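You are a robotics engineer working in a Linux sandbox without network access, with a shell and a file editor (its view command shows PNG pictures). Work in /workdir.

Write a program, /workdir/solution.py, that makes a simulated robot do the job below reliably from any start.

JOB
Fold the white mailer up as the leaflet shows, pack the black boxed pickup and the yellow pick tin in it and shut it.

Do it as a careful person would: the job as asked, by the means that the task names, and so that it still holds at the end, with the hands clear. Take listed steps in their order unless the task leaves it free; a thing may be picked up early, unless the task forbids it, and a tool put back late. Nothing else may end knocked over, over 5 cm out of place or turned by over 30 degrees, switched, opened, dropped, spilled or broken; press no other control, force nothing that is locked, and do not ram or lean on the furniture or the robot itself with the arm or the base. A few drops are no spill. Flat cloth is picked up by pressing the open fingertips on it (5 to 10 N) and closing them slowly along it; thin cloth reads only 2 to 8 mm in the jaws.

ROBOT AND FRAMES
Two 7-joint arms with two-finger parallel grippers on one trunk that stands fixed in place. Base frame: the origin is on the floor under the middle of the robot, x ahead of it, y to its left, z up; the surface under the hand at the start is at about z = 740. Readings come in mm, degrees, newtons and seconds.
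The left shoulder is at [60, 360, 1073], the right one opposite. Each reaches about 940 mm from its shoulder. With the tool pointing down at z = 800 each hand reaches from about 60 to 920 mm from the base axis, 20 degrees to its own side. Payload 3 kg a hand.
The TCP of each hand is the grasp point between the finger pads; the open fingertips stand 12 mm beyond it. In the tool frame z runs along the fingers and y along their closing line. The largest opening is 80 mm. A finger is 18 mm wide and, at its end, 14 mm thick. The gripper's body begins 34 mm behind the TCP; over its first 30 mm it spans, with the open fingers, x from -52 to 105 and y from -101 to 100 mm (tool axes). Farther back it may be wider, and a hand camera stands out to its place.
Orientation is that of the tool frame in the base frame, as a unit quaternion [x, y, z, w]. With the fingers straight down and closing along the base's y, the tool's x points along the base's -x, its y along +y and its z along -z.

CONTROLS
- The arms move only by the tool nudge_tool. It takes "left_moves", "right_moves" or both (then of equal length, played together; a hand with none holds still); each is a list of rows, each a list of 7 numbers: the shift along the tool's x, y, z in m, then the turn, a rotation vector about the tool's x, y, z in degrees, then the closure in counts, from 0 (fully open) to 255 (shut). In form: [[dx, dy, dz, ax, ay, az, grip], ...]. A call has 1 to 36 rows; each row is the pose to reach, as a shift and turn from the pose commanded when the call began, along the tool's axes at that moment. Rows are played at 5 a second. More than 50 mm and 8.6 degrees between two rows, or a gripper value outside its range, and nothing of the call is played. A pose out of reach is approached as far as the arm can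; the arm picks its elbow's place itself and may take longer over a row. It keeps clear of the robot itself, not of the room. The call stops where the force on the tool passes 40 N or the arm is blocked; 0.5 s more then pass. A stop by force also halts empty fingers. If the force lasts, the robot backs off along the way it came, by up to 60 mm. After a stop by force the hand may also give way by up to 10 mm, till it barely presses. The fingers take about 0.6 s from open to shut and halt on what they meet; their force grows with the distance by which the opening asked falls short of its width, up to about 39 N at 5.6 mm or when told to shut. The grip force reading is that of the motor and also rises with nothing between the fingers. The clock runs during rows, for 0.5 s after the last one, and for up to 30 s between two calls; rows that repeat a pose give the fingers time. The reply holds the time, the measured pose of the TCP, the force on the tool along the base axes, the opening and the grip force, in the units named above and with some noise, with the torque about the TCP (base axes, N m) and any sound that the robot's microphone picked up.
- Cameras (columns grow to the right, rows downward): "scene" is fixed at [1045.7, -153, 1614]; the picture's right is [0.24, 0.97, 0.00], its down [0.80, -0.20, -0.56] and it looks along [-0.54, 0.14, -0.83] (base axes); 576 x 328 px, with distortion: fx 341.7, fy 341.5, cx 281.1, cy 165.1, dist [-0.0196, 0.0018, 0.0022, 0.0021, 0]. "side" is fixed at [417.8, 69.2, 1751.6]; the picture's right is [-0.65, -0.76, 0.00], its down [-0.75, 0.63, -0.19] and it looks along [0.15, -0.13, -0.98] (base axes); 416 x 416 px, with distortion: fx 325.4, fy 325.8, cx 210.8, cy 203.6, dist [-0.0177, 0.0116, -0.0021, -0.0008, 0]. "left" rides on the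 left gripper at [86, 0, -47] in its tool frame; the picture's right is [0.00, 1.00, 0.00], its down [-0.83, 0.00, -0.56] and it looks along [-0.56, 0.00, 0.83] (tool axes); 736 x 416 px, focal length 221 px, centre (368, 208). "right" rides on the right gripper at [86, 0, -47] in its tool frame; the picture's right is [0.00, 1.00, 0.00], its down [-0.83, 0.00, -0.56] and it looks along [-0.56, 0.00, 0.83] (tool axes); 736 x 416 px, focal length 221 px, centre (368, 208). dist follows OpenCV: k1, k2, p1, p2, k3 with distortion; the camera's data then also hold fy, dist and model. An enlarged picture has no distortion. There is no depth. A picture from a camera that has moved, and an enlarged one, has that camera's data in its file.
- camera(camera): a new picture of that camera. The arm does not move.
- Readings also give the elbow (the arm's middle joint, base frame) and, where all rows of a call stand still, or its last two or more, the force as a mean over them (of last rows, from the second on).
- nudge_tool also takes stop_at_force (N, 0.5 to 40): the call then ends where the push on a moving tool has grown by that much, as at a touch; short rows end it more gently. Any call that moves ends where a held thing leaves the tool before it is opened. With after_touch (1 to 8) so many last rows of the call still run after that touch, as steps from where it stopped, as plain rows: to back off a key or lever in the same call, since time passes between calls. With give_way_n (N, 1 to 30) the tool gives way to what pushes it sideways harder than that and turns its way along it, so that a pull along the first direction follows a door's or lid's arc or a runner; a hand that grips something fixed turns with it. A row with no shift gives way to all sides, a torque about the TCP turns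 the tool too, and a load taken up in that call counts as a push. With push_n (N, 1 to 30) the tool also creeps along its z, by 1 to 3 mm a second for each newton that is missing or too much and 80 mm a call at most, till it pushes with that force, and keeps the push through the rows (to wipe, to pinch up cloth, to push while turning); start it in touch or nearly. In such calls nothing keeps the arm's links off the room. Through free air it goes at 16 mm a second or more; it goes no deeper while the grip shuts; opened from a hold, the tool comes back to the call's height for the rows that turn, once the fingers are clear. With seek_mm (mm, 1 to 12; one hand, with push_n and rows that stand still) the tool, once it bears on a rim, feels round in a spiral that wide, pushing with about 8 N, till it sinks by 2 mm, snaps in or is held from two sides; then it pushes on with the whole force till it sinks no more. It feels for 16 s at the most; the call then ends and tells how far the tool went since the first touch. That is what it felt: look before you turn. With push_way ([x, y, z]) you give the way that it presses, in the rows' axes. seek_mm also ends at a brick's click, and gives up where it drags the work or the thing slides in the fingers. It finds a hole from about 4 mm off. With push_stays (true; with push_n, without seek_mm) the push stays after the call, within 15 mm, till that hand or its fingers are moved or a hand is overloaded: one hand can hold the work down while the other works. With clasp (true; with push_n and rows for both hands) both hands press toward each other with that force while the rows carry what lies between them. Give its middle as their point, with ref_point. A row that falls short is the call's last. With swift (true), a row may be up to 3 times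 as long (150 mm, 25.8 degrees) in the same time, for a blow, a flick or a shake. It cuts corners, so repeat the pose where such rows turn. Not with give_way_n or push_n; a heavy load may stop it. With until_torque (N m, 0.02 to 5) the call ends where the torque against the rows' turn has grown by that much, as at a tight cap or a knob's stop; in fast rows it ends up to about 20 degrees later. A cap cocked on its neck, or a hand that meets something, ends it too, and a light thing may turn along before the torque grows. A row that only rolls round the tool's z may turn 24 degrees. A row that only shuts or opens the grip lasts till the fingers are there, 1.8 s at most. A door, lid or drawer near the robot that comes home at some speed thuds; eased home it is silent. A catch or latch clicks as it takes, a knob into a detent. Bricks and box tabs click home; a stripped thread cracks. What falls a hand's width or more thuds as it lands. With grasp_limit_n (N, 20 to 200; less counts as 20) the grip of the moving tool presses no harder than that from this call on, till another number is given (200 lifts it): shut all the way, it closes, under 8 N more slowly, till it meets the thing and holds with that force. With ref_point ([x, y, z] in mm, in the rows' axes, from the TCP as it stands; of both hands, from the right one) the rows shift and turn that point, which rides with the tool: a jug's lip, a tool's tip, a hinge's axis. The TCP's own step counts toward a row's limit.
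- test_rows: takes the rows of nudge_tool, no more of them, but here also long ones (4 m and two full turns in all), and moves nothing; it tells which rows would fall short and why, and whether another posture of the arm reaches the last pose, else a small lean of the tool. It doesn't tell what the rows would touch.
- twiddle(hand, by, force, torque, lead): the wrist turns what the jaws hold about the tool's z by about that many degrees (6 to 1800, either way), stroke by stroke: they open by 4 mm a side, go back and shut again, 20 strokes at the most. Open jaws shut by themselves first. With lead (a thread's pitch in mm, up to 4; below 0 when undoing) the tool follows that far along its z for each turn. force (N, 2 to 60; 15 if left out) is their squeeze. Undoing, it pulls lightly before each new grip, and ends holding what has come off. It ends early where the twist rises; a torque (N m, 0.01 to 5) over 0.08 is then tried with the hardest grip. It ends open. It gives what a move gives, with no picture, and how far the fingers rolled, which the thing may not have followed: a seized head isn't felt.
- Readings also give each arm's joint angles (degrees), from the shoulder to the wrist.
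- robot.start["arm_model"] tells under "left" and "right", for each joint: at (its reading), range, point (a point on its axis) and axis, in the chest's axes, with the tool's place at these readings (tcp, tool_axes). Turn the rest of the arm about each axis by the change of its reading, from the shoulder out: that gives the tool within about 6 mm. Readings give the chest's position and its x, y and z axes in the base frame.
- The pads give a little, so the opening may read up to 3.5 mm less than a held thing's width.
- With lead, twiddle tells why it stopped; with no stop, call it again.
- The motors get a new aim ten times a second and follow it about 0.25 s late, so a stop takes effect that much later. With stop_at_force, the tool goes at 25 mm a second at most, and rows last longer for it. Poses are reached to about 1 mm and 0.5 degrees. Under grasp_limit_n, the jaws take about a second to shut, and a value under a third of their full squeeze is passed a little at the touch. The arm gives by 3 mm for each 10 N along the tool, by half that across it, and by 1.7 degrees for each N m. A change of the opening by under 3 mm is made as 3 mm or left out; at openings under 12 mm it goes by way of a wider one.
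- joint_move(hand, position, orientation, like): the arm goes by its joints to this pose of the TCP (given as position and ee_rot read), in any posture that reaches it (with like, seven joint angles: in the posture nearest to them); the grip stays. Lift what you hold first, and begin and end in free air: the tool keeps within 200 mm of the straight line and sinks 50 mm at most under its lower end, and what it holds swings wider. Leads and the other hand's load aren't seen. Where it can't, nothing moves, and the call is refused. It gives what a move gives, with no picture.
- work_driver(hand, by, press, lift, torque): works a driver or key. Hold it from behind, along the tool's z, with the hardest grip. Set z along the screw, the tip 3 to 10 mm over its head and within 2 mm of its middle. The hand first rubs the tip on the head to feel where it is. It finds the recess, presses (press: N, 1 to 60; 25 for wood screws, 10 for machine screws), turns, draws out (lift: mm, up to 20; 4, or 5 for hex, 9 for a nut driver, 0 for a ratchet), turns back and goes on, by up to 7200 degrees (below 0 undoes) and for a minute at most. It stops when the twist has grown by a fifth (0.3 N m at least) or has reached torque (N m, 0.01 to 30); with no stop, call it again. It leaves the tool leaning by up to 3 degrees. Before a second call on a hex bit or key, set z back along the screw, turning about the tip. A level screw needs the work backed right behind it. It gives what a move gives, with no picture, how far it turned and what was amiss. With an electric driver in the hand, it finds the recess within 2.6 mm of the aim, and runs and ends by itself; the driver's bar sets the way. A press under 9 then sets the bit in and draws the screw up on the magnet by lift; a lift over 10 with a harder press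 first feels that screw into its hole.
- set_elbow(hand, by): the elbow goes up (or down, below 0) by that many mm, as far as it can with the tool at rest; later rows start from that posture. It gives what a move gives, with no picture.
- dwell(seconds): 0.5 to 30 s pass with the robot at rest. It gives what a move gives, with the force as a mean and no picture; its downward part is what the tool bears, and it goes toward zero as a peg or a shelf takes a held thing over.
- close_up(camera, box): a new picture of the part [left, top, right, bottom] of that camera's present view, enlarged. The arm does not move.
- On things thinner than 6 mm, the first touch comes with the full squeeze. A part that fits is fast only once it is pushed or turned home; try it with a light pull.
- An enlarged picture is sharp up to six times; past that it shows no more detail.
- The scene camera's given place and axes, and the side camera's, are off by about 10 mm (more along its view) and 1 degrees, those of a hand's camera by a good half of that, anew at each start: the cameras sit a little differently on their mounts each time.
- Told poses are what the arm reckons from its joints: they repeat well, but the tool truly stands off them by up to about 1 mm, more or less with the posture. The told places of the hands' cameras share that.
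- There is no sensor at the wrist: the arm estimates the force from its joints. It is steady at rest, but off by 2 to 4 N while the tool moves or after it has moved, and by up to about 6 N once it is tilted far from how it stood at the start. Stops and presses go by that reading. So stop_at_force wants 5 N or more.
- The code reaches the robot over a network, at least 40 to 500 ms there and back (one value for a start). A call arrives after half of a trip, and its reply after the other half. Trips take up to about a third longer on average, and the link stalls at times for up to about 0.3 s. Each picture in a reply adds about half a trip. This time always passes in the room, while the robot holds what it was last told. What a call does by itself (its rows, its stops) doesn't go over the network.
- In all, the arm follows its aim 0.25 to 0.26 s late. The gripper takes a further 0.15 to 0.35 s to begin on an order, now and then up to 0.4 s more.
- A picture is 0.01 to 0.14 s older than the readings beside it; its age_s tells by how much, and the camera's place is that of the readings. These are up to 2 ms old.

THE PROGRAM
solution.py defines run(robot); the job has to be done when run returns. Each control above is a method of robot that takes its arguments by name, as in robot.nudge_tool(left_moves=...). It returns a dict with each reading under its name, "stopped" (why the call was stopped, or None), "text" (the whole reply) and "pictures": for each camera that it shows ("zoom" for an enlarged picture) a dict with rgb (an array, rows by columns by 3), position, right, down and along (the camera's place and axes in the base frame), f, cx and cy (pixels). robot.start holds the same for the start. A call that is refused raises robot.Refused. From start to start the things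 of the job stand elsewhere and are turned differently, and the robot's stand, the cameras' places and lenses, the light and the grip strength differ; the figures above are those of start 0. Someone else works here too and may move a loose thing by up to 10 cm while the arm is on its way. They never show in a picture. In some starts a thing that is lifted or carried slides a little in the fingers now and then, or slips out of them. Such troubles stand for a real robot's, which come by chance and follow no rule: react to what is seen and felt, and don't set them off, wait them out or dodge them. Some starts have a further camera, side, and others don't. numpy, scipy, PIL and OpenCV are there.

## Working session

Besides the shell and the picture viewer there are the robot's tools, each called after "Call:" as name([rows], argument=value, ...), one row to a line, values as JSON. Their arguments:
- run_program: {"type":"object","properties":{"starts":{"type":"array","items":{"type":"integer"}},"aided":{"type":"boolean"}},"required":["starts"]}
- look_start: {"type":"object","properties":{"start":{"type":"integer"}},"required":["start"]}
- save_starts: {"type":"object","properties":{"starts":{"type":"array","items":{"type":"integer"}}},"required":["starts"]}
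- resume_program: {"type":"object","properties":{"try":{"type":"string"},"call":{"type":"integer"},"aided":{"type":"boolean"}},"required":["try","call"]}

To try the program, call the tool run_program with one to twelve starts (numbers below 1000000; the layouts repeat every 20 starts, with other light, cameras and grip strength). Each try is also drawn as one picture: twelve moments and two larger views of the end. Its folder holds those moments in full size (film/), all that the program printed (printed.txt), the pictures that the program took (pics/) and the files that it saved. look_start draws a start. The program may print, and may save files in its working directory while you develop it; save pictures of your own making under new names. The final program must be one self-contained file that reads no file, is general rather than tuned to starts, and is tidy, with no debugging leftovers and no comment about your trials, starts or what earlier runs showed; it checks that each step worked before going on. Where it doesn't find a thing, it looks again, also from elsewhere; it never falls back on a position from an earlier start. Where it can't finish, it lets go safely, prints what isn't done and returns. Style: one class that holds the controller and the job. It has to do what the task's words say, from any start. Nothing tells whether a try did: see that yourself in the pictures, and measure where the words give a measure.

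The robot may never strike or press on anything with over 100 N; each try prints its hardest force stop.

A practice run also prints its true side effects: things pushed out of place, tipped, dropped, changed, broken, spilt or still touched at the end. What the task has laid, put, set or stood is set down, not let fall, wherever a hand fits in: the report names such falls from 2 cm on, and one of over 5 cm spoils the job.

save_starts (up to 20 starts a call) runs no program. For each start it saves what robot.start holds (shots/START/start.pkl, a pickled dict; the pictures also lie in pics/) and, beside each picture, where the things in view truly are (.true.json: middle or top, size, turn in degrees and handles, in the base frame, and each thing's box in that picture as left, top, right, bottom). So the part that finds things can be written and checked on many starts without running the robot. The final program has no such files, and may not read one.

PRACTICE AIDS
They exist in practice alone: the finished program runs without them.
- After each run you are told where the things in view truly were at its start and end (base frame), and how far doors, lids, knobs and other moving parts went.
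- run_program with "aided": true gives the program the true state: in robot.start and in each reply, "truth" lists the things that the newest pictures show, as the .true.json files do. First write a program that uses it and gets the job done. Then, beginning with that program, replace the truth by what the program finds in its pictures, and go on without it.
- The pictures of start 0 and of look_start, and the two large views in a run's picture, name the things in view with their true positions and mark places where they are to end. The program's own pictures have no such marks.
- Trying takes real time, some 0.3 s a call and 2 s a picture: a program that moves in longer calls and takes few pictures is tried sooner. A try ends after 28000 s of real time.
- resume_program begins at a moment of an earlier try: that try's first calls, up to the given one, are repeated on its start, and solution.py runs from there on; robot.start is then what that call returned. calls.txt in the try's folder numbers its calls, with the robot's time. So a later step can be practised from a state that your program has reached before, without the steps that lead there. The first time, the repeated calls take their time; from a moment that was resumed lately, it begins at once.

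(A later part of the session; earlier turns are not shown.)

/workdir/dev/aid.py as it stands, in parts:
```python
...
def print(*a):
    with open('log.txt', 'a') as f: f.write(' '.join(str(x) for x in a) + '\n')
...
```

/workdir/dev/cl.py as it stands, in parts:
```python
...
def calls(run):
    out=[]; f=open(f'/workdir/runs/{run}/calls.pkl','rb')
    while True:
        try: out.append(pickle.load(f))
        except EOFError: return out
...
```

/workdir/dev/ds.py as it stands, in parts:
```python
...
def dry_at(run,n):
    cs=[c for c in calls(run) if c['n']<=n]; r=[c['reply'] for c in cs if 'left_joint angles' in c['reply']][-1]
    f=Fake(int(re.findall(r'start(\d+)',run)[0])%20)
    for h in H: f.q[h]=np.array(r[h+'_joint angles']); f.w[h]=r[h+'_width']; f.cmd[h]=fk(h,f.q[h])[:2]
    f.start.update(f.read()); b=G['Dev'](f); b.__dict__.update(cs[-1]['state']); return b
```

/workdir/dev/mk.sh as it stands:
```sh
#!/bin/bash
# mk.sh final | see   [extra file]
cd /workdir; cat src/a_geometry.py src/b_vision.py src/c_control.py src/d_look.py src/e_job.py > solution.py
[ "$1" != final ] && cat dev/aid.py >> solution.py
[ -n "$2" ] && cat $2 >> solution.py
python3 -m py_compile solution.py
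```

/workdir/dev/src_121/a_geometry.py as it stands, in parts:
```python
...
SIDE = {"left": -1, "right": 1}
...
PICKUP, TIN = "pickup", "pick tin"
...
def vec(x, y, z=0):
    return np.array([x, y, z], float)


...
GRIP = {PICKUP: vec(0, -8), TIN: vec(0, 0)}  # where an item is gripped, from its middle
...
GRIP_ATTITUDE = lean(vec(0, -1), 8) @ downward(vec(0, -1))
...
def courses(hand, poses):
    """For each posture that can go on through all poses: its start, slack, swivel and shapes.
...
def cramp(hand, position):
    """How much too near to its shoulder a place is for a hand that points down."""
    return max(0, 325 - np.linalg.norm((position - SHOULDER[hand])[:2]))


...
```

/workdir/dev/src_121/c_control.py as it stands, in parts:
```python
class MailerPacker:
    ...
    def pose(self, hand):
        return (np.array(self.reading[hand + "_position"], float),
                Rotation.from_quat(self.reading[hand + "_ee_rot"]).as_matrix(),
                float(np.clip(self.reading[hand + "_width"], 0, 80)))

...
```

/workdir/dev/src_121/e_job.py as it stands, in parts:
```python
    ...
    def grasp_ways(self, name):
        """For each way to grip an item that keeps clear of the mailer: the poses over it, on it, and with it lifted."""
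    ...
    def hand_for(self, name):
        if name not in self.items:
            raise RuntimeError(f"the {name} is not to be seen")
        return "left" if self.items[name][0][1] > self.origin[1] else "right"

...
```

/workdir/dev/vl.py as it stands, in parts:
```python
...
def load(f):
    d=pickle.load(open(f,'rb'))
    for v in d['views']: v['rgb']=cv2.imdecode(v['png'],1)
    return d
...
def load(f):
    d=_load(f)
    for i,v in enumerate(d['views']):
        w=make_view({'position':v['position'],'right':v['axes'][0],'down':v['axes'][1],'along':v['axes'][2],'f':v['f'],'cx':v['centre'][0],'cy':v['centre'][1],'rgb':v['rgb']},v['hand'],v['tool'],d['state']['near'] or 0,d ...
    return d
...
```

```bash
cd /workdir && cat src/a_geometry.py
```

```text
"""Fold the white mailer, pack the boxed pickup and the pick tin in it, and shut it.

Every step follows one pattern: look, work, let go, look again, and repeat the
work if the pictures do not show its result.  Looking fits a hinged model of the
mailer to the pictures of the two hand cameras.

Lengths are in mm, angles in degrees and forces in N.  The box frame has its
origin on the table under the middle of the mailer's base, u to the robot's
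right, v toward the lid and w up.  A pose is (position, rotation, jaw opening).
"""
from functools import lru_cache, partial

import cv2
import numpy as np
from numpy import interp
from scipy.spatial.transform import Rotation

HANDS = ("left", "right")
OTHER = {"left": "right", "right": "left"}
SIDE = {"left": -1, "right": 1}
UP = np.array([0.0, 0.0, 1.0])
TABLE = 740.0
CARD = 2.7
PICKUP, TIN = "pickup", "pick tin"
ITEM_SIZE = {PICKUP: (88, 40, 18), TIN: (49, 49, 16)}


# ---------------------------------------------------------------- geometry

def vec(x, y, z=0):
    return np.array([x, y, z], float)


def unit(v):
    return v / np.linalg.norm(v, axis=-1, keepdims=True)


def cross(a, b):
    return vec(a[1] * b[2] - a[2] * b[1], a[2] * b[0] - a[0] * b[2], a[0] * b[1] - a[1] * b[0])


def sin(angle):
    return np.sin(np.radians(angle))


def cos(angle):
    return np.cos(np.radians(angle))


def turn(axis, angle):
    return cv2.Rodrigues(axis * np.radians(angle))[0]


def rotvec(rotation):
    return Rotation.from_matrix(rotation).as_rotvec(degrees=True)


def lean(toward, angle):
    """The rotation that tips the vertical toward a level unit vector."""
    return turn(cross(UP, toward), angle)


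def downward(x_axis):
    """The tool's rotation with the fingers down and the camera toward x_axis."""
    return np.column_stack([x_axis, cross(-UP, x_axis), -UP])


def blend(a, b, fractions):
    """Positions and rotations at fractions of the way from pose a to pose b."""
    change = rotvec(a[1].T @ b[1])
    return [(a[0] + (b[0] - a[0]) * f, a[1] @ turn(change, f)) for f in fractions]


def fractions(a, b, step, turn_step):
    """Even fractions that cut the way from pose a to pose b into small enough steps."""
    count = max(np.linalg.norm(b[0] - a[0]) / step, np.linalg.norm(rotvec(a[1].T @ b[1])) / turn_step)
    count = max(1, int(np.ceil(count - 1e-6)))
    return np.arange(1, count + 1) / count


def span(start, end, step):
    """Values from start to end, both included, at most step apart."""
    return np.linspace(start, end, int(abs(end - start) / step) + 2)


def box_distance(boxes, points):
    """The least signed distance from points to boxes, given as (low, high) for x, y and z."""
    if not len(points):
        return np.inf
    return box_distances(boxes, points).min()


def box_distances(boxes, points):
    d = np.maximum(boxes[:, ::2] - points[:, None], points[:, None] - boxes[:, 1::2])
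    return (np.linalg.norm(np.maximum(d, 0), axis=2) + np.minimum(d.max(2), 0)).min(1)


# ---------------------------------------------------------------- the hands

TIP = vec(0, 0, 11.6)
HALF_FINGER, FINGER = 8.7, 13.5
CAMERA = vec(86, 0, -47)
GRIP = {PICKUP: vec(0, -8), TIN: vec(0, 0)}  # where an item is gripped, from its middle
LID_DODGE = 26  # a hand comes to the front wall and leaves it this far forward, to pass the standing lid
ROLL_LINE = -12  # the v at which a hand that rolls a side wall passes in front of the lid's wings
GRIP_ATTITUDE = lean(vec(0, -1), 8) @ downward(vec(0, -1))
HAND_BODY = np.array([
    [-20, 20, -103, 103, -100, -34], [-32, 32, -100, 100, -112, -85], [-53, -20, -18, 18, -82, -42],
    [72, 112, -15, 15, -82, -46], [20, 72, -10, 10, -95, -70],
    [-40, 40, -40, 40, -260, -100], [-25, 25, 40, 90, -155, -115]], float)


def hand_boxes(opening):
    """The hand as boxes in the tool frame."""
    y = opening / 2
    return np.vstack([HAND_BODY, [
        [-10, 10, y, y + 22, -34, -10], [-10, 10, -y - 22, -y, -34, -10],
        [-HALF_FINGER, HALF_FINGER, y, y + FINGER, -10, TIP[2]],
        [-HALF_FINGER, HALF_FINGER, -y - FINGER, -y, -10, TIP[2]]]])


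@lru_cache(maxsize=None)
def hand_points(opening):
    """Points along the edges of the hand's boxes, for a whole number of mm of opening."""
    points = []
    for box in hand_boxes(opening):
        grid = np.meshgrid(*[span(box[2 * i], box[2 * i + 1], 18) for i in range(3)])
        grid = np.stack(grid, -1).reshape(-1, 3)
        points.append(grid[(np.isclose(grid, box[::2]) | np.isclose(grid, box[1::2])).sum(1) >= 2])
    return np.vstack(points)


def hand_height(position, rotation, opening):
    """Height of the hand's lowest point over the table."""
    return (hand_points(round(opening)) @ rotation[2]).min() + position[2] - TABLE


def leading_corner(rotation, direction):
    """The point of the shut fingertips (tool frame) that leads along a direction."""
    d = np.clip(30 * rotation.T @ direction, -1, 1)
    return TIP + vec(HALF_FINGER * d[0], FINGER * d[1])


# ---------------------------------------------------------------- the arms

JOINT_RANGE = np.array([[-164, 164], [-99, 99], [-164, 164], [35, 174], [-164, 164], [-33, 179], [-209, 119]])
JOINT_POINTS = np.array([[0, 0, 0], [0, 0, 0], [0, 0, 316], [82.5, 0, 316], [0, 0, 700], [0, 0, 700], [-88, 0, 807]])
SHOULDER = {hand: vec(60, -360 * SIDE[hand], 1073) for hand in HANDS}
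LINK_BALLS = [  # joint that carries them, first and last middle on the left arm, number, radius
    (3, (82.5, 0, 316), (0, 0, 407), 3, 60), (4, (0, 0, 407), (0, 0, 487), 3, 55),
    (4, (0, -60, 527), (0, -85, 700), 6, 45), (5, (0, 0, 700), (-88, 0, 700), 3, 52),
    (5, (-88, 0, 662), (-88, 0, 727), 2, 45), (6, (-88, 0, 757), (-88, 0, 797), 2, 45)]
BALL_MIDDLES = {hand: [(joint, np.linspace(a, b, n) * [1, -SIDE[hand], 1]) for joint, a, b, n, _ in LINK_BALLS]
                for hand in HANDS}
BALL_RADIUS = np.concatenate([[radius] * n for *_, n, radius in LINK_BALLS])
FOREARM = 12  # so many of the balls make up the forearm


def arm_frames(hand, joints):
    """Tool position and rotation, the joints' points and axes, and the links' frames."""
    rotation, shift = np.eye(3), SHOULDER[hand]
    points, axes, links = [], [], []
    for i, (point, angle) in enumerate(zip(JOINT_POINTS, joints)):
        axis = vec(0, 1) if i % 2 else SIDE[hand] * UP
        points.append(rotation @ point + shift)
        axes.append(rotation @ axis)
        rotation = rotation @ turn(axis, angle)
        shift = points[-1] - rotation @ point
        links.append((rotation, shift))
    return rotation @ vec(-88, 0, 907) + shift, rotation, np.array(points), np.array(axes), links


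def arm_shape(hand, joints):
    """Tool position and rotation, and the middles of the balls that stand for the links."""
    position, rotation, _, _, links = arm_frames(hand, joints)
    return position, rotation, np.vstack([m @ links[i][0].T + links[i][1] for i, m in BALL_MIDDLES[hand]])


def track(hand, joints, position, rotation):
    """The joint angles after a short move of the tool, with the least change as the robot does it."""
    for _ in range(3):
        tool, attitude, points, axes, _ = arm_frames(hand, joints)
        error = np.r_[(position - tool) / 1000, 0.3 * cv2.Rodrigues(rotation @ attitude.T)[0].ravel()]
        if np.abs(error).max() < 2e-4:
            break
        jacobian = np.vstack([np.cross(axes, tool - points).T / 1000, 0.3 * axes.T])
        joints = joints + np.degrees(jacobian.T @ np.linalg.solve(jacobian @ jacobian.T + 1e-5 * np.eye(6), error))
    return joints


def joint_slack(joints):
    return np.minimum(joints - JOINT_RANGE[:, 0], JOINT_RANGE[:, 1] - joints).min()


def postures(hand, position, rotation):
    """(joint angles, the elbow's swivel outward) for the postures that reach a pose."""
    side = SIDE[hand]
    reach = position - SHOULDER[hand]
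    bearing = np.degrees(np.arctan2(reach[1], reach[0]))
    heading = np.degrees(np.arctan2(-rotation[1, 0], -rotation[0, 0]))
    first = np.array([bearing * side, 20, 0, 125, 0, 35, ((bearing - heading) * side + 225) % 360 - 225])
    start, goal = arm_frames(hand, first)[:2], (position, rotation)
    for pose in blend(start, goal, fractions(start, goal, 80, 20)) + [goal]:
        first = track(hand, first, *pose)
    if np.linalg.norm(arm_frames(hand, first)[0] - position) > 2:
        return []
    found = []
    for way in (1, -1):
        joints, drift = first, vec(way, 0) @ np.eye(3, 7)
        for i in range(26):
            tool, _, points, axes, _ = arm_frames(hand, joints)
            line, elbow = unit(points[4] - points[0]), points[3] - points[0]
            above = unit(UP - line * line[2])
            swivel = np.degrees(np.arctan2(-side * elbow @ cross(above, line), elbow @ above))
            wrapped = np.r_[joints[:6], (joints[6] + 225) % 360 - 225]
            if not -30 < swivel < 80:
                if i:
                    break
            elif joint_slack(wrapped) > 3 and all(np.abs(wrapped - other).max() > 9 for other, _ in found):
                found.append((wrapped, swivel))
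            free = np.linalg.svd(np.vstack([np.cross(axes, tool - points).T / 1000, axes.T]))[2][-1]
            drift = free * np.sign(free @ drift)
            joints = track(hand, joints + 14 * drift, position, rotation)
    return found


def courses(hand, poses):
    """For each posture that can go on through all poses: its start, slack, swivel and shapes.

    The slack is small where a joint nears its end or has to race.
    """
    found = []
    for start, swivel in postures(hand, *poses[0][:2]):
        joints, slack, shapes = start, joint_slack(start), [arm_shape(hand, start)]
        for a, b in zip(poses, poses[1:]):
            for pose in blend(a, b, fractions(a, b, 60, 15)):
                before, joints = joints, track(hand, joints, *pose)
                slack = min(slack, joint_slack(joints), 45 - np.abs(joints - before).max())
            shapes.append(arm_shape(hand, joints))
        if all(np.linalg.norm(shape[0] - pose[0]) < 2 for shape, pose in zip(shapes, poses)):
            found.append((start, slack, swivel, shapes))
    return found


def cramp(hand, position):
    """How much too near to its shoulder a place is for a hand that points down."""
    return max(0, 325 - np.linalg.norm((position - SHOULDER[hand])[:2]))


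def forearm_gap(a, b):
    """The least gap between either arm's forearm and the other arm, for two arm shapes."""
    gaps = []
    for (_, _, balls), (position, rotation, others) in ((a, b), (b, a)):
        balls, radius = balls[:FOREARM], BALL_RADIUS[:FOREARM]
        gaps.append((box_distances(HAND_BODY[:5], (balls - position) @ rotation) - radius).min() + 10)
        gaps.append((np.linalg.norm(balls[:, None] - others, axis=2) - radius[:, None] - BALL_RADIUS).min())
    return min(gaps)


def hand_gap(a, b):
    """The least gap between the hands at two poses."""
    if np.linalg.norm(a[0] - b[0]) > 400:
        return np.inf
    return min(box_distance(hand_boxes(q[2]), (hand_points(round(p[2])) @ p[1].T + p[0] - q[0]) @ q[1])
               for p, q in ((a, b), (b, a)))


def course_merit(course, other_shape):
    _, slack, swivel, shapes = course
    gap = min(forearm_gap(shape, other_shape) for shape in shapes)
    return min(gap - 25, 3 * (slack - 4), 45) - 0.1 * abs(swivel - 20)


# ---------------------------------------------------------------- the mailer

def build_panels():
    """name: (parent, the crease's distance from the middle, outward direction, outline when flat)."""
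    def mirror(outline, su, sv=1):
        return [(su * u, sv * v) for u, v in outline]

    def across_u(half):
        return half + mirror(half[::-1], -1)

    def across_v(half):
        return half + mirror(half[::-1], 1, -1)

    panels = {
        "base": (None, 0, vec(0, 0), across_u([(88, -54), (88, 54)])),
        "front wall": ("base", 54, vec(0, -1), across_u([(4, -102.8), (8.7, -106.6), (10.5, -112.5),
                                                         (85.2, -112.5), (85.2, -54)])),
        "back wall": ("base", 54, vec(0, 1), across_u([(85.2, 54), (85.2, 113)])),
        "lid": ("back wall", 113, vec(0, 1), across_u([(77.4, 113), (77.4, 217)])),
        "tuck flap": ("lid", 217, vec(0, 1), across_u([(72.3, 217), (72.3, 245), (69, 257.5), (59.8, 266.7),
                                                       (47.3, 270)]))}
    ear = [(85, 57), (130.5, 57), (134.5, 61), (134.5, 96), (110, 109), (85, 111)]
    wing = [(77.4, 114), (88, 116), (100, 125), (110, 135), (126.5, 158), (126.5, 193), (77.4, 210)]
    for name, side in SIDE.items():
        for part, parent, crease, outline in (
                ("front ear", "front wall", 85, mirror(ear, 1, -1)),
                ("back ear", "back wall", 85, ear),
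                ("lid wing", "lid", 77.4, wing),
                ("outer wall", "base", 88, across_v([(88, 55.3), (147.3, 55.3)])),
                ("wall top", f"{name} outer wall", 147.3, across_v([(147.3, 51.3), (154.3, 51.3)])),
                ("inner wall", f"{name} wall top", 154.3, across_v([(154.3, 51.3), (210.7, 48.3)]))):
            panels[f"{name} {part}"] = (parent, crease, vec(side, 0), mirror(outline, side))
    return panels


PANELS = build_panels()
HINGES = list(PANELS)[1:]


def slide_spots(flat):
    """Pairs of places for the left and the right hand to slide the blank by, the best first."""
    v = -8 if flat else -30
    offsets = (182, 182), (182, 120), (120, 182), (120, 120), (182, 55), (55, 182)
    pairs = [((-left, v), (right, v)) for left, right in offsets]
    return pairs + [((-182, v), (45, 150)), ((-45, 150), (182, v))] if flat else pairs


def side_wall(side):
    """The three hinges of a side wall, from the base outward."""
    return [f"{side} outer wall", f"{side} wall top", f"{side} inner wall"]


def panel_frames(angles):
    """Each panel's rotation and shift from where it lies flat, in the box frame."""
    frames = {"base": (np.eye(3), np.zeros(3))}
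    for name in HINGES:
        parent, crease, outward, _ = PANELS[name]
        rotation, shift = frames[parent]
        fold = turn(cross(outward, UP), angles.get(name, 0))
        pivot = crease * outward + UP * CARD / 2
        frames[name] = (rotation @ fold, shift + rotation @ (pivot - fold @ pivot))
    return frames


def sample_panels():
    """Points on the flat mailer: along the outlines (with their outward normals) and inside them."""
    rim, normals, rim_panel, inner, inner_panel = [], [], [], [], []
    for index, (_, _, _, outline) in enumerate(PANELS.values()):
        corners = np.array(outline, np.float32)
        sense = np.sign(cv2.contourArea(corners, True))
        for a, b in zip(corners, np.roll(corners, -1, 0)):
            count = int(np.linalg.norm(b - a) / 7) + 1
            rim += [vec(*(a + (b - a) * (i + 0.5) / count), CARD / 2) for i in range(count)]
            normals += [sense * unit(vec(b[1] - a[1], a[0] - b[0]))] * count
            rim_panel += [index] * count
        low, high = corners.min(0), corners.max(0)
        for u in np.arange(low[0] + 7, high[0] - 4, 14):
            for v in np.arange(low[1] + 7, high[1] - 4, 14):
                if cv2.pointPolygonTest(corners, (float(u), float(v)), True) > 3:
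                    inner.append(vec(u, v, CARD / 2))
                    inner_panel.append(index)
    return map(np.array, (rim, normals, rim_panel, inner, inner_panel))


RIM, RIM_NORMAL, RIM_PANEL, INNER, INNER_PANEL = sample_panels()


def stacked_frames(angles, origin, axes):
    """The rotations and shifts of all panels as arrays, for a box frame with this origin and these axes."""
    rotations, shifts = map(np.array, zip(*panel_frames(angles).values()))
    return axes @ rotations, shifts @ axes.T + origin


def place(frames, points, panels):
    """Where points of the flat mailer are, given the frames of their panels."""
    return np.einsum("nij,nj->ni", frames[0][panels], points) + frames[1][panels]


def card_points(angles, origin, axes):
    return place(stacked_frames(angles, origin, axes), np.vstack([RIM, INNER]), np.r_[RIM_PANEL, INNER_PANEL])


def item_outline(name):
    """The outline of an item seen from above, about its middle."""
    length, width, _ = ITEM_SIZE[name]
    if name == TIN:
        return np.array([vec(cos(a), sin(a)) * length / 2 for a in range(0, 360, 15)])
    corners = np.array([vec(1, 1), vec(-1, 1), vec(-1, -1), vec(1, -1)]) * vec(length, width) / 2
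    return np.vstack([np.linspace(a, b, 7)[1:] for a, b in zip(corners, np.roll(corners, 1, 0))])
```

```bash
cd /workdir && export PYTHONPATH=dev:$PYTHONPATH; ls runs | tail -15; grep -n "blocked" runs/121_start138/calls.txt | cut -c1-260 | head; python3 dev/cl.py 121_start138 425 450 left 2>&1 | cut -c1-220
```

```text
118_start105
119_start105
120_start105
121_start121
121_start123
121_start124
121_start125
121_start127
121_start129
121_start130
121_start132
121_start133
121_start134
121_start136
121_start138
425 joint  p [-266.4 -121.4  311.5] F [ 1.5 -0.6 -0.4] w72.0 g0.1 
426 dwell  p [-266.5 -121.3  311.5] F [ 1.4 -0.6 -0.5] w72.0 g0.0 
427 joint  p [-266.4 -121.3  311.5] F [ 1.  -1.2  0.2] w72.0 g0.0 
428 dwell  p [-266.5 -121.3  311.5] F [ 0.9 -1.2  0.2] w72.0 g0.1 
431 joint  p [-292.9  133.3  109.4] F [ 0.4 -1.3  0.5] w72.0 g0.2 
432 nudge l p [-315.6  -42.5   72.7] F [2.9 0.3 1.7] w65.9 g0.0 STOP
433 nudge l p [-315.   -42.3   86.3] F [ 1.9  0.  -0.5] w65.9 g0.0 
434 nudge l p [-293.2  133.4  109.5] F [ 0.6 -2.1  0.4] w65.9 g0.1 
435 joint  p [-203.1  -25.1  306.2] F [ 2.6 -3.   0.4] w65.9 g0.0 
436 dwell  p [-203.3  -24.8  306. ] F [ 2.5 -2.9  0.4] w65.9 g0.1 
437 joint  p [-203.4  -24.7  305.9] F [ 2.1 -2.4  0.8] w65.9 g0.1 
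438 dwell  p [-203.3  -24.8  306. ] F [ 2.1 -2.4  0.9] w65.9 g0.1 
442 joint  p [-294.    14.5  281.8] F [ 0.1 -1.8  2.2] w65.9 g0.0 
443 dwell  p [-293.8   14.3  281.7] F [ 0.  -1.9  2.2] w65.9 g0.1 
444 joint  p [-294.    14.3  281.6] F [ 0.  -1.2  2.2] w65.9 g0.0 
445 dwell  p [-293.8   14.3  281.7] F [ 0.1 -1.3  2.2] w65.9 g0.0 
447 joint  p [-293.3   14.7  281.5] F [-0.8 -1.7  1.4] w65.9 g0.1 
448 dwell  p [-293.6   14.6  281.5] F [-0.7 -1.7  1.5] w65.9 g0.0 
450 joint  p [-293.5   14.5  281.5] F [-0.3 -1.5  1.1] w65.9 g0.1 
```

```bash
cd /workdir && cat dev/ds.py dev/res.py dev/cl.py; cat src/d_look.py
```

```text
"from ds import *; b=dry_at(run, call): the planner on the fake robot, in the state of a try at that call"
import sys,os,re
sys.path.insert(0,'/workdir/dev'); from cl import calls
src=open('/workdir/dev/dry.py').read().split('for n in map')[0]; exec(src); G['print']=print
globals().update({k:v for k,v in G.items() if k[0]!='_' and k not in ('calls','print')})
def dry_at(run,n):
    cs=[c for c in calls(run) if c['n']<=n]; r=[c['reply'] for c in cs if 'left_joint angles' in c['reply']][-1]
    f=Fake(int(re.findall(r'start(\d+)',run)[0])%20)
    for h in H: f.q[h]=np.array(r[h+'_joint angles']); f.w[h]=r[h+'_width']; f.cmd[h]=fk(h,f.q[h])[:2]
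    f.start.update(f.read()); b=G['Dev'](f); b.__dict__.update(cs[-1]['state']); return b
"python3 dev/res.py run call < body : builds solution.py that restores the state at that call and runs body(b)"
import sys,pickle,base64,subprocess,textwrap
sys.path.insert(0,'/workdir/dev'); from cl import calls
c=[c for c in calls(sys.argv[1]) if c['n']==int(sys.argv[2])][0]
open('/tmp/extra.py','w').write(f'''
import base64
def run(robot):
    for h in HANDS:
        if h not in robot.start.setdefault('pictures', {{}}): robot.start['pictures'][h] = robot.camera(camera=h)['pictures'][h]
    if 'left_position' not in robot.start: robot.start.update({{k: v for k, v in robot.dwell(seconds=0.5).items() if k != 'pictures'}})
    b = Dev(robot); b.__dict__.update(pickle.loads(base64.b64decode({base64.b64encode(pickle.dumps(c['state']))!r}))); b.calls = {c['n']}
    try:
{textwrap.indent(sys.stdin.read(),' '*8)}
    except RuntimeError as e: print('ERROR', e)
    print('END %.0f' % b.reading['time'])
''')
subprocess.run(['sh','/workdir/dev/mk.sh','see','/tmp/extra.py'])
"python3 dev/cl.py run first last hand [hinge prefixes]: per call readings in the box frame"
import sys,pickle,numpy as np
from scipy.spatial.transform import Rotation
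np.set_printoptions(precision=1,suppress=True,linewidth=200)
def calls(run):
    out=[]; f=open(f'/workdir/runs/{run}/calls.pkl','rb')
    while True:
        try: out.append(pickle.load(f))
        except EOFError: return out
def short(k): return k if k=='lid' else ''.join(w[0] for w in k.split()).upper()
if __name__=='__main__':
    run,a,b,hand=sys.argv[1],int(sys.argv[2]),int(sys.argv[3]),sys.argv[4]; names=sys.argv[5:]
    for c in calls(run):
        if not a<=c['n']<=b: continue
        r=c['reply']; s=c['state']
        if hand+'_position' not in r: continue
        Z=Rotation.from_euler('z',s['yaw'],degrees=True).as_matrix(); R=Rotation.from_quat(r[hand+'_ee_rot']).as_matrix()
        p=(np.array(r[hand+'_position'])+R[:,2]*11.6-s['origin'])@Z; F=np.array(r.get(hand+'_force',[0,0,0]))@Z
        T={short(t['name'].replace('white mailer ','')):t for t in r.get('truth') or []}
        print(c['n'],c['control'][:5],''.join(k[0] for k in c['kw'] if 'moves' in k),'p',p,'F',F,'w%.1f g%.1f'%(r[hand+'_width'],r[hand+'_grip_force']),*['%s=%.1f'%(k,T[k]['now']) for k in names if k in T and 'now' in T[k]],'STOP'*bool(r.get('stopped')),*[l for l in r['text'].splitlines() if 'heard' in l])
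    # ------------------------------------------------------------ looking

    def lookout(self, hand, camera, away, tilt):
        """Put a hand's camera on a point, looking down and back against the level direction `away`."""
        rotation = lean(away, tilt) @ downward(away)
        pose = (camera - rotation @ CAMERA, rotation)
        if len(fractions(self.sent[hand], pose, 12, 3)) == 1:
            return
        other = arm_shape(OTHER[hand], self.joints(OTHER[hand]))
        options = courses(hand, [pose])
        if not options:
            raise RuntimeError(f"the {hand} camera does not get to its place")
        self.swing_arm(hand, *pose, max(options, key=lambda course: course_merit(course, other))[0])
        self.wait(0.5)

    def view(self, hand, points=None):
        """A picture of a hand's camera; with points, enlarged to the part that holds them."""
        position, rotation, _ = self.pose(hand)
        if points is None:
            picture = self.call("camera", camera=hand)["pictures"][hand]
        else:
            whole = self.robot.start["pictures"][hand]
            camera = {"position": position + rotation @ CAMERA, "axes": CAMERA_AXES @ rotation.T,
                      "f": whole["f"], "centre": np.array([whole["cx"], whole["cy"]])}
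            pixels = project(camera, points)
            size = np.array(whole["rgb"].shape[1::-1])
            half = size * np.clip(((np.ptp(pixels, axis=0) + 40) / size).max(), 0.55, 1) / 2
            middle = np.clip((pixels.min(0) + pixels.max(0)) / 2, half, size - half)
            box = np.array([middle - half, middle + half])
            picture = self.call("close_up", camera=hand, box=box.astype(int).ravel().tolist())["pictures"]["zoom"]
        return make_view(picture, hand, rotation, self.near, self.far)

    def overview(self, x, y=0, height=370):
        """Pictures of the whole table from the robot's side."""
        for hand in sorted(HANDS, key=lambda h: -SIDE[h] * self.sent[h][0][1]):
            self.lookout(hand, vec(x, y - 260 * SIDE[hand], TABLE + height), vec(-1, 0), 0)
        return [self.view(hand) for hand in HANDS]

    def side_views(self, hinges=(), shift=0, height=340):
        """Pictures of the mailer from its left and its right, with room for these hinges to be open."""
        points = np.vstack([card_points(angles, self.origin, self.axes)
                            for angles in (self.angles, {**self.angles, **dict.fromkeys(hinges, 0)})])
        middle = self.origin + vec(shift + 60 * (self.angles["back wall"] < 45), 0, height)
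        for hand, side in SIDE.items():
            self.lookout(hand, np.maximum(middle + side * vec(35, -300), vec(310, -np.inf)), vec(0, -side), 15)
        return [self.view(hand, points) for hand in HANDS]

    def corrected(self, views):
        return [remount(view, self.mount[view["hand"]]) for view in views]

    def state(self):
        return np.r_[self.origin[:2], self.yaw, [self.angles[name] for name in HINGES], *self.mount.values()]

    def adopt(self, views, state, least=0.55):
        """Believe a state if the pictures confirm enough of its outline.  Tells whether they do."""
        support = outline_support(views, state)
        if support < least:
            return False
        self.support = support
        self.origin, self.yaw = vec(*state[:2], TABLE), (state[2] + 270) % 360 - 270
        self.angles = dict(zip(HINGES, state[3:]))
        self.mount = dict(zip(HANDS, state[-12:].reshape(2, 6)))
        return True

    def fit(self, views, hinges):
        """Fit the mailer's place and folds, with more and more doubt in what was expected."""
        expected = self.state()
        shifted = search_mailer(views, expected, 40, 5, np.arange(-16, 17, 4))
        best = fit_mailer(views, shifted, hinges)
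        for start, doubted in ((expected, hinges), (None, HINGES), (expected, HINGES)):
            support = outline_support(views, best)
            if support > np.clip(self.support - 0.1, 0.66, 0.82):
                break
            other = fit_mailer(views, best if start is None else start, doubted)
            if likeness(views, other) > likeness(views, best) + 150 and outline_support(views, other) > support + 0.05:
                best = other
        return self.adopt(views, best)

    def locate_items(self, views, names):
        """Find items on the free table around the mailer, each in the view that shows it best."""
        views, frames = self.corrected(views), stacked_frames(self.angles, self.origin, self.axes)
        places = grid(vec((self.near + self.far) / 2, self.origin[1], TABLE), 620, 8)
        places = places[(places[:, 0] > self.near) & (places[:, 0] < self.far)]
        for name in names:
            spots = []
            for view in views:
                beside = {**view, name: np.where(silhouette(view, frames), np.float32(0.3), view[name])}
                spots.append((*spot_item(beside, name, places), view))
            contrast, position, yaw, view = max(
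                spots, key=lambda spot: spot[0] - np.linalg.norm(spot[1] - spot[3]["position"]) / 1000)
            if contrast > 0.5:
                self.items[name] = trace_item(view, name, position, yaw)

    def measure_table(self, views):
        """Find the table's near edge, and the first thing beyond the blank."""
        xs = np.arange(self.near - 120, self.far + 160, 2)
        places = np.array([[vec(x, self.origin[1] + y, TABLE) for y in range(-300, 301, 4)] for x in xs])
        seen, sharp = sharp_places(self.corrected(views), stacked_frames(self.angles, self.origin, self.axes), places)
        for position, _ in self.items.values():
            seen &= np.linalg.norm(places - position, axis=2) > 80
        seen, sharp = seen.sum(1), (sharp & seen).sum(1)
        edge = xs[((sharp > np.maximum(0.5 * seen, 20)) | (seen < 20)) & (xs < self.near + 60)]
        things = xs[((sharp > 5) | (seen < 50)) & (xs > self.far - 30)]
        self.near = edge[-1] - 6 if len(edge) else xs[0]
        self.far = things[0] + 4 if len(things) else xs[-1]

    def survey(self):
        """Find the blank and the items, and learn from the blank how the cameras sit on their mounts."""
        for x, y, height in ((275, 0, 370), (275, 0, 430), (380, -60, 400), (230, 60, 400)):
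            views = self.overview(x, y, height)
            rough = search_mailer(views, self.state(), 380, 14, np.arange(-180, 180, 8))
            if self.adopt(views, fit_mailer(views, rough, calibrate=True)):
                both = views + self.side_views()
                if self.adopt(both, fit_mailer(both, np.r_[self.state()[:-12], np.zeros(12)], calibrate=True), 0.7):
                    break
        else:
            raise RuntimeError("the mailer is not to be seen")
        sides = [self.view(hand) for hand in HANDS]
        stretch = card_points(self.angles, self.origin, self.axes)[:, 0]
        self.near, self.far = stretch.min(), stretch.max() + 5
        self.locate_items(views, list(ITEM_SIZE))
        self.measure_table(sides)
        if len(self.items) < len(ITEM_SIZE):
            self.find_items()

    def look(self, *hinges):
        """Measure the mailer's place and folds; the named hinges may be far from what is expected."""
        if self.angles["front wall"] > 10:
            hinges += ("back wall", "tuck flap")
        for shift, height in ((0, 340), (-70, 390), (60, 390)):
            if self.fit(self.side_views(hinges, shift, height), hinges):
                return
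            whole = [self.view(hand) for hand in HANDS]
            moved = search_mailer(whole, self.state(), 150, 8, np.arange(-48, 49, 8))
            if self.adopt(whole, fit_mailer(whole, moved, hinges)) and self.fit(self.side_views(hinges), hinges):
                return
        raise RuntimeError("the mailer is not to be seen as it should be")

    def find_items(self):
        """Look for the items that are still on the table, from further places if need be."""
        self.items = {}
        for shift, y, height in ((40, 0, 370), (150, -70, 400), (-20, 70, 420)):
            wanted = [name for name in ITEM_SIZE if name not in {*self.packed, *self.items}]
            if wanted:
                self.locate_items(self.overview(max(self.near + shift, 200), self.origin[1] + y, height), wanted)

    def shows_inside(self, view, name):
        """Whether a view from above shows an item in the box: the tin by its colour, the pickup by its print."""
        view, = self.corrected([view])
        floor = np.array([[vec(u, v, 19) for u in range(-70, 71)] for v in range(-47, 48)])
        pixels = project(view, self.origin + floor @ self.axes.T)
        light, yellow = sample(view["light"], pixels), sample(view[TIN], pixels) > 0.5
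        tin = cv2.morphologyEx(yellow.astype(np.uint8), cv2.MORPH_OPEN, np.ones((7, 7)))
        if name == TIN:
            return tin.sum() > 400
        letters = light > 1.35 * cv2.morphologyEx(light, cv2.MORPH_OPEN, np.ones((13, 13)))
        return np.sum(letters & (cv2.dilate(tin, np.ones((21, 21))) == 0)) > 450

    def lies_inside(self, name):
        """Look into the box from above, and from a second place if the item does not show."""
        self.lookout("left", vec(self.origin[0], self.origin[1] + 380, TABLE + 340), vec(0, 1), 0)
        for u in (60, 110):
            self.lookout("right", self.origin + self.axes @ vec(u, -15, 340), self.axes[:, 0], 0)
            if self.shows_inside(self.view("right", card_points(self.angles, self.origin, self.axes)), name):
                return True
        return False
```

```bash
cd /workdir && export PYTHONPATH=dev:$PYTHONPATH && python3 - <<'E'
from cl import calls
import numpy as np
np.set_printoptions(precision=1,suppress=True,linewidth=200)
cs=calls('121_start138')
for c in cs:
    r=c['reply']
    if c['n']>=429 and c['n']<=520 and 'left_position' in r and (c['control'] in('nudge_tool',) or (c['control']=='joint_move' and c['kw']['hand']=='left')) and ('left_moves' in c['kw'] or c['control']=='joint_move'):
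        print(c['n'],c['control'][:5],np.array(r['left_position']),np.array(r['left_joint angles']),np.array(r['left_elbow']),r.get('stopped'), len(c['kw'].get('left_moves',[])))
for c in cs:
    if c['n']==432: print(c['reply']['text'][:900]); print(c['state']['items'], c['state']['origin'])
E
cat runs/121_start138/log.txt | tail -40 | cut -c1-200
```

```text
431 joint [559.8 257.6 860.9] [-60.   36.3  66.4 135.8 -60.3  34.9  29.7] [ 232.1  507.  1308.1] None 0
432 nudge [383.  271.4 824.2] [-40.3   3.1  45.6 170.  -33.6  -0.3  16.3] [ 155.1  363.  1385. ] stopped in row 6 (left hand): the arm was blocked (arm near the robot's body); the commanded pose is now the measured one 9
433 nudge [383.3 270.8 837.8] [-96.3   6.5  99.  169.4 -43.5   5.3  23. ] [ 138.   391.8 1388. ] None 5
434 nudge [559.9 257.9 861. ] [-42.9  21.6  49.5 138.9 -37.2  23.   15.1] [ 224.   426.8 1346.9] None 11
435 joint [ 407.7  162.3 1057.4] [ 56.6 -33.1 -30.8 151.7  -4.3  50.1 -58.4] [  32.9  477.9 1375.9] None 0
442 joint [ 442.8  251.9 1033.4] [ 49.9 -28.  -33.1 148.4 -17.7  56.9 -60.2] [  37.8  455.8 1385. ] None 0
452 joint [ 308.4  217.4 1062.8] [ 92.8 -79.  -48.7 157.5 -47.6  94.   75.9] [ 137.   655.9 1186.9] None 0
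458 joint [560.2 257.7 860.4] [-60.1  36.5  66.5 135.8 -60.2  35.   29.4] [ 232.1  508.1 1308. ] None 0
459 nudge [381.6 271.3 823.9] [-39.6   3.   44.7 170.2 -34.1  -0.5  16.6] [ 154.8  363.  1386.1] stopped in row 6 (left hand): the arm was blocked (arm near the robot's body); the commanded pose is now the measured one 9
460 nudge [382.4 270.8 825.1] [-49.3   2.8  55.4 170.5 -30.2   0.   13.5] [ 151.9  363.1 1386.1] stopped in row 2 (left hand): the arm was blocked (arm near the robot's body); the commanded pose is now the measured one 5
461 nudge [560.4 258.1 860.8] [-38.2  19.7  45.2 139.3 -32.2  21.5  11.4] [ 222.9  413.9 1350.9] None 9
462 joint [ 407.9  162.9 1056.5] [ 56.9 -33.2 -31.2 151.9  -4.5  49.8 -58.3] [  33.2  479.  1376. ] None 0
469 joint [ 443.2  252.5 1033.1] [ 49.7 -28.1 -33.1 148.6 -17.6  56.6 -60.5] [  38.   455.8 1383.9] None 0
479 joint [ 308.8  217.8 1063.3] [ 92.7 -79.  -48.6 157.5 -47.7  94.   76.1] [ 135.8  656.  1187. ] None 0
485 joint [560.6 257.7 861. ] [-60.3  36.6  66.6 135.8 -60.3  35.   29.4] [ 231.9  509.  1307.1] None 0
486 nudge [384.5 271.7 824.5] [-42.    3.2  47.4 170.  -32.5  -0.3  15.2] [ 154.9  364.  1384.9] stopped in row 6 (left hand): the arm was blocked (arm near the robot's body); the commanded pose is now the measured one 9
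487 nudge [384.8 271.2 838.3] [-96.1   6.5  98.7 169.3 -42.7   5.2  22.2] [ 139.   391.9 1387.9] None 5
488 nudge [560.6 257.8 860.9] [-44.6  22.5  51.1 138.6 -39.2  23.5  16.3] [ 225.1  432.7 1345.2] None 11
489 joint [ 408.2  162.3 1057.3] [ 57.  -33.1 -31.2 151.7  -4.3  50.1 -58.5] [  34.1  479.  1376.1] None 0
496 joint [ 443.2  251.6 1032.6] [ 49.9 -27.9 -33.2 148.5 -17.6  56.7 -60.5] [  38.   455.8 1384.8] None 0
506 joint [ 308.2  218.1 1063.3] [ 92.9 -79.  -48.6 157.5 -47.7  94.2  75.9] [ 137.1  656.1 1186.9] None 0
512 joint [560.3 257.8 860.7] [-59.5  35.5  65.8 135.9 -59.3  34.1  29.3] [ 232.   504.1 1311.2] None 0
513 nudge [351.8 273.6 816.1] [ 36.6   2.8  -3.8 169.8  66.3  -1.3 -55.8] [ 141.9  306.1 1385. ] None 9
515 nudge [355.9 273.5 760.9] [  41.7   20.3   -9.8  153.3  121.5    2.4 -110.9] [ 208.   247.2 1341. ] None 10
516 nudge [355.9 273.5 761. ] [  41.7   20.2   -9.7  153.3  121.4    2.4 -110.9] [ 208.   247.2 1341. ] None 8
517 nudge [355.9 273.6 761. ] [  41.7   20.2   -9.7  153.3  121.4    2.4 -110.9] [ 208.   247.2 1341. ] None 1
518 nudge [355.2 273.1 796.9] [ 31.1  10.3   2.8 161.6  94.9  -2.  -83.5] [ 175.9  284.8 1368.9] None 2
519 nudge [405.9 220.6 841.7] [108.8   7.3 -79.1 164.7  21.3   7.5  12. ] [ 118.8  281.  1383.8] None 4
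520 nudge [434.9 -14.7 836.1] [ 95.5  28.8 -45.3 133.3  33.2  24.5  27.2] [  98.9  152.  1321.8] None 11
time: 1248.1
left_position: [383.0, 271.4, 824.2]
left_ee_rot: [0.194, 0.978, -0.013, 0.072]
left_force: [0.4, -2.9, 1.7]
left_ft_torque: [0.4, 0.1, -0.09]
left_width: 65.9
left_grip_force: 0.0
left_joint angles: [-40.3, 3.1, 45.6, 170.0, -33.6, -0.3, 16.3]
left_elbow: [155.1, 363.0, 1385.0]
right_position: [308.4, -302.1, 1062.8]
right_ee_rot: [0.0, 1.0, 0.001, -0.001]
right_force: [-1.2, -0.1, -3.7]
right_ft_torque: [0.14, 0.02, 0.07]
right_width: 22.2
right_grip_force: 0.1
right_joint angles: [73.0, -84.1, -45.1, 161.4, -45.2, 97.3, 59.8]
right_elbow: [25.9, -672.0, 1162.9]
left joints allow a turn about the tool's z of: [0.0, -140.0]
chest position: [-0.1, 0.1, 1073.0]
chest axes: [[1.0, 0.0001, 0.0], [-0.0001, 1.0, 0.0], [0.0, 0.0, 1.0]]
stops so far: 1
stopped in row 6 (left hand): the arm was blocked (arm near the robot's body); the commanded pose is now the measured one
{'pickup': (array([362.3, 269.7, 740. ]), np.float64(157.5)), 'pick tin': (array([ 406.3, -387.3,  740. ]), 0)} [443.  -42.3 740. ]
  STOP 459 row 6 (left hand): the arm was blocked (arm near the robot's body); t
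Interrupted: stopped in row 6 (left hand): the arm was blocked (arm near the robot's body); the commanded pose is now the measured one
  STOP 460 row 2 (left hand): the arm was blocked (arm near the robot's body); t
  >31 443,-42,-87 LBE=84 q0.87
  inside32 pickup False
  inside33 pickup False
  items34 pickup err [-1.7 -0.3] 0 pick tin err [6.3 1.7] -0
  items35 pickup err [-1.7 -0.3] 0 pick tin err [6.3 1.7] -0
#484 pack pickup
  STOP 486 row 6 (left hand): the arm was blocked (arm near the robot's body); t
Interrupted: stopped in row 6 (left hand): the arm was blocked (arm near the robot's body); the commanded pose is now the measured one
  >36 443,-42,-87 LFE=89 q0.87 RIW:91!
  inside37 pickup False
  inside38 pickup False
  items39 pickup err [-2.7 -0.3] 0 pick tin err [5.3 0.7] -0
  items40 pickup err [-2.7 -0.3] 0 pick tin err [6.3 1.7] -0
#511 pack pickup
  items41 pickup err [ 0.3 -0.3] 0
  >42 443,-42,-87  q0.87 RIW:91!
  inside43 pickup True
  items44 pick tin err [5.3 1.6] -0
#542 pack pick tin
  items45 pick tin err [ 0.3 -1.4] -0
Interrupted: the pick tin is not held well
  >46 443,-42,-87  q0.84
  inside47 pick tin False
  inside48 pick tin False
  items49 pick tin err [ 6.3 -1.1] 0
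  items50 pick tin err [6.3 0.9] 0
#580 pack pick tin
  items51 pick tin err [-0.7 -1.1] 0
  >52 443,-43,-87  q0.87
  inside53 pick tin True
#609 fold_wing left
  >54 443,-42,-87 LLW=90 q0.84
#631 fold_wing right
  >55 443,-41,-86 RFE=91 RBE=83 RLW=88 q0.84 RBE:90!
#652 shut
  >56 437,-43,-87 BW=91 lid=89 TF=87 q0.94 LBE:90! RBE:90!
END 1811 s cpu 56
```

```bash
cd /workdir && export PYTHONPATH=dev:$PYTHONPATH && python3 - <<'E'
from cl import calls
import numpy as np, glob, os, re
np.set_printoptions(precision=0,suppress=True,linewidth=200)
SH={'left':np.array([60,360]),'right':np.array([60,-360])}
rows=[]
for d in sorted(glob.glob('runs/10[568]_*')+glob.glob('runs/121_*')):
    run=os.path.basename(d)
    if not os.path.exists(d+'/calls.pkl'): continue
    try: cs=calls(run)
    except Exception as e: continue
    prev=None
    for c in cs:
        if c['control']=='nudge_tool' and c['kw'].get('grasp_limit_n')==20:
            hand='left' if 'left_moves' in c['kw'] else 'right'
            i=cs.index(c)
            hov=[x for x in cs[max(0,i-4):i] if x['control']=='nudge_tool'][0]
            p=np.array(c['reply'][hand+'_position'])
            rows.append((np.linalg.norm(p[:2]-SH[hand]),run,hand,p[:2],np.array(hov['reply'][hand+'_joint angles'])))
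rows.sort(key=lambda r:r[0])
for r in rows[:26]: print('%.0f'%r[0],*r[1:], 'layout',int(re.findall(r'start(\d+)',r[1])[0])%20)
print(len(rows))
E
python3 - <<'E'
import pickle
s=pickle.load(open('/workdir/shots/0/start.pkl','rb'))
print([j['range'] for j in s['arm_model']['left']['joints']] if 'joints' in s['arm_model']['left'] else s['arm_model']['left'])
E
```

```text
300 106_start64 left [360. 354.] [  74.  -76.  -99.  161.  -86.   78. -116.] layout 4
302 121_start124 left [362. 353.] [  78.  -61.  -98.  160.  -79.   64. -120.] layout 4
303 105_start59 right [ 356. -427.] [  69.  -18. -100.  168.  -40.   16.  -81.] layout 19
304 106_start78 left [352. 276.] [ 32.   3.   0. 170.  63.  -2. -53.] layout 18
305 106_start79 right [ 358. -426.] [  70.  -18. -100.  168.  -39.   17.  -82.] layout 19
308 121_start138 left [356. 274.] [ 37.   3.  -4. 170.  66.  -1. -56.] layout 18
309 108_start118 left [357. 276.] [-12.   2.  41. 172.  47.  -3. -41.] layout 18
331 106_start79 left [318. 153.] [-65.  55.  77. 160. -84.  46. -29.] layout 19
332 106_start70 right [ 392. -377.] [-106.   58.   78.  158.  -82.   51.  -46.] layout 10
333 121_start130 right [ 392. -376.] [-102.   52.   79.  157.  -72.   51.  -93.] layout 10
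340 105_start51 right [ 398. -397.] [-107.   54.   77.  157.  -78.   47.  -50.] layout 11
341 106_start78 right [ 400. -389.] [-107.   58.   77.  157.  -80.   50.  -49.] layout 18
342 106_start71 right [ 400. -398.] [-107.   54.   77.  158.  -78.   47.  -50.] layout 11
342 108_start118 right [ 401. -388.] [-51.   6.  36. 164. -59.   9.  88.] layout 18
343 108_start111 right [ 401. -396.] [-105.   57.   79.  155.  -74.   56.  -95.] layout 11
343 121_start138 right [ 402. -389.] [ -99.   58.   80.  153.  -76.   63. -134.] layout 18
347 106_start73 right [ 404. -318.] [-94.  55.  77. 157. -81.  46. -36.] layout 13
348 121_start133 right [ 406. -321.] [-89.  51.  77. 154. -71.  49. -85.] layout 13
349 106_start70 left [398. 272.] [-85.  47.  75. 159. -82.  37. -11.] layout 10
350 121_start130 left [398. 271.] [-85.  48.  76. 159. -82.  38. -10.] layout 10
355 121_start138 right [ 415. -355.] [-97.  55.  76. 155. -78.  47. -43.] layout 18
357 106_start64 right [ 413. -302.] [-85.  43.  77. 158. -91.  40.  71.] layout 4
357 105_start59 left [376. 194.] [-70.  53.  76. 156. -77.  45. -44.] layout 19
359 121_start124 right [ 414. -300.] [-86.  44.  76. 158. -91.  40.  70.] layout 4
371 106_start74 right [ 397. -515.] [-119.   47.   77.  156.  -91.   45.   81.] layout 14
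375 121_start134 right [ 399. -519.] [-114.   39.   74.  155.  -87.   37.   81.] layout 14
112
{'at': [4.63, 5.09, 2.39, 117.38, -0.25, 57.51, 7.14], 'range': [[-164.0, 164.0], [-99.0, 99.0], [-164.0, 164.0], [6.0, 174.0], [-164.0, 164.0], [-33.0, 179.0], [-209.0, 119.0]], 'point': [[60.0, 360.0, 0.0], [60.0, 360.0, 0.0], [88.0, 357.7, 314.8], [169.5, 347.7, 307.4], [535.0, 302.3, 170.9], [535.0, 302.3, 170.9], [622.3, 291.3, 63.9]], 'axis': [[0.0, 0.0, -1.0], [0.0807, 0.9967, 0.0], [-0.0885, 0.0072, -0.9961], [0.1219, 0.9925, -0.0037], [-0.8371, 0.1049, 0.5369], [0.1243, 0.9922, 0.0], [-0.0004, 0.0, 1.0]], 'slides': [False, False, False, False, False, False, False], 'tcp': [622.4, 291.3, -36.1], 'tool_axes': [[-1.0, 0.0, -0.0004], [0.0, 1.0, 0.0], [0.0004, 0.0, -1.0]]}
```

```bash
cd /workdir && export PYTHONPATH=dev:$PYTHONPATH && grep -l "set_aside" runs/1[0-2]*/log.txt; grep -h -A4 "set_aside" runs/1[0-2]*/log.txt | cut -c1-150 | head -50; sh dev/mk.sh see; cat > /tmp/t1.py <<'E'
from ds import *
import numpy as np
for run in ('121_start138','121_start124','106_start79','106_start78','121_start130','121_start133'):
    cs=calls(run)
    ns=[c['n'] for c in cs if c['control']=='nudge_tool' and c['kw'].get('grasp_limit_n')==20]
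    n0=[c['n'] for c in cs if c['n']<ns[0] and len(c['state'].get('items',{}))==2 and c['control'] in('camera','close_up','joint_move') and c['state']['angles']['right outer wall']>80][-1]
    b=dry_at(run,n0)
    for name,place in ((PICKUP, vec(-28, 3, 21.5)), (TIN, vec(26, -3, 24))):
        if name not in b.items: continue
        hand=b.hand_for(name)
        pose,(u,v,w)=partial(b.at,rotation=GRIP_ATTITUDE,opening=0),place+GRIP[name]
        onward=[pose(vec(*p)) for p in ((265*SIDE[hand],-22,90),(u,-22,90),(u,v,85),(u,v,w))]
        sl=[max([c[1] for c in courses(hand,way+onward)],default=-99) for way in b.grasp_ways(name)]
        s2=[max([c[1] for c in courses(hand,way)],default=-99) for way in b.grasp_ways(name)]
        print(run,n0,name,hand,b.items[name][0][:2],b.items[name][1],'cramp %.0f'%cramp(hand,b.items[name][0]),np.round(sl),np.round(s2))
E
python3 /tmp/t1.py
```

```text
runs/108_start100/log.txt
runs/108_start109/log.txt
#15 set_aside pickup
  items5 pickup err [-1.2 -2. ] 0
  items6 pickup err [-2.2  0. ] 1 pick tin err [7.8 3. ] 0
#33 set_aside pick tin
  items7 pick tin err [ 4.8 -2. ] 0
  items8 pickup err [-2.2  0. ] 1 pick tin err [7.8 3. ] 0
#49 slide [479.8 -20. ]
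  >9 481,-19,-88  q1.00
--
#101 set_aside pick tin
  items9 pick tin err [ 1. -2.] 0
  items10 pickup err [-1. -2.] 0 pick tin err [5. 2.] 0
#119 slide [ 550. -240.]
  >11 550,-235,-90 TF=24 q1.00
121_start138 512 pickup left [361.3 269.7] 157.5 cramp 10 [-68.   7.] [17.  7.]
121_start138 512 pick tin right [ 406.3 -386.3] 0 cramp 0 [14. 14. 15.  9. 16.  9. 17. 17.] [14. 14. 15. 13. 17. 20. 20. 22.]
121_start124 456 pickup left [355.4 349.6] 9.0 cramp 29 [-99.  14.] [-99.  14.]
121_start124 456 pick tin right [ 417.4 -304.4] 0 cramp 0 [ 15.   7.  15.   7.  15.   6.  15. -76.] [16. 11. 16. 17. 19. 23. 22. 24.]
106_start79 454 pickup left [311.1 138.3] 61.5 cramp 0 [12. 14.] [13. 14.]
106_start79 454 pick tin right [ 362.1 -423.7] 0.0 cramp 16 [-99.   8.   9.   4.  12.  -1.  14.  15.] [-99.   8.   9.   4.  12.  13.  14.  15.]
106_start78 428 pickup left [362.3 270.4] 157.5 cramp 10 [-71.   8.] [18.  8.]
106_start78 428 pick tin right [ 407.3 -389.6] 0.0 cramp 0 [14. 14. 15.  8. 16.  8. 16. 16.] [14. 14. 15. 13. 18. 20. 21. 22.]
121_start130 460 pickup left [400.3 259.1] 105.0 cramp 0 [13. 16.] [22. 16.]
121_start130 460 pick tin right [ 393.3 -373.9] 0 cramp 0 [ 11.  11.  12.   7.  14.   7.  15. -88.] [11. 11. 12.  8. 15. 18. 18. 19.]
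121_start133 444 pickup left [451.8 293.6] 48.0 cramp 0 [10. 18.] [17. 28.]
121_start133 444 pick tin right [ 408.8 -318.4] 0 cramp 0 [14.  9. 15. 14. 17.  4. 20. 21.] [14.  9. 15. 15. 17. 21. 21. 22.]
```

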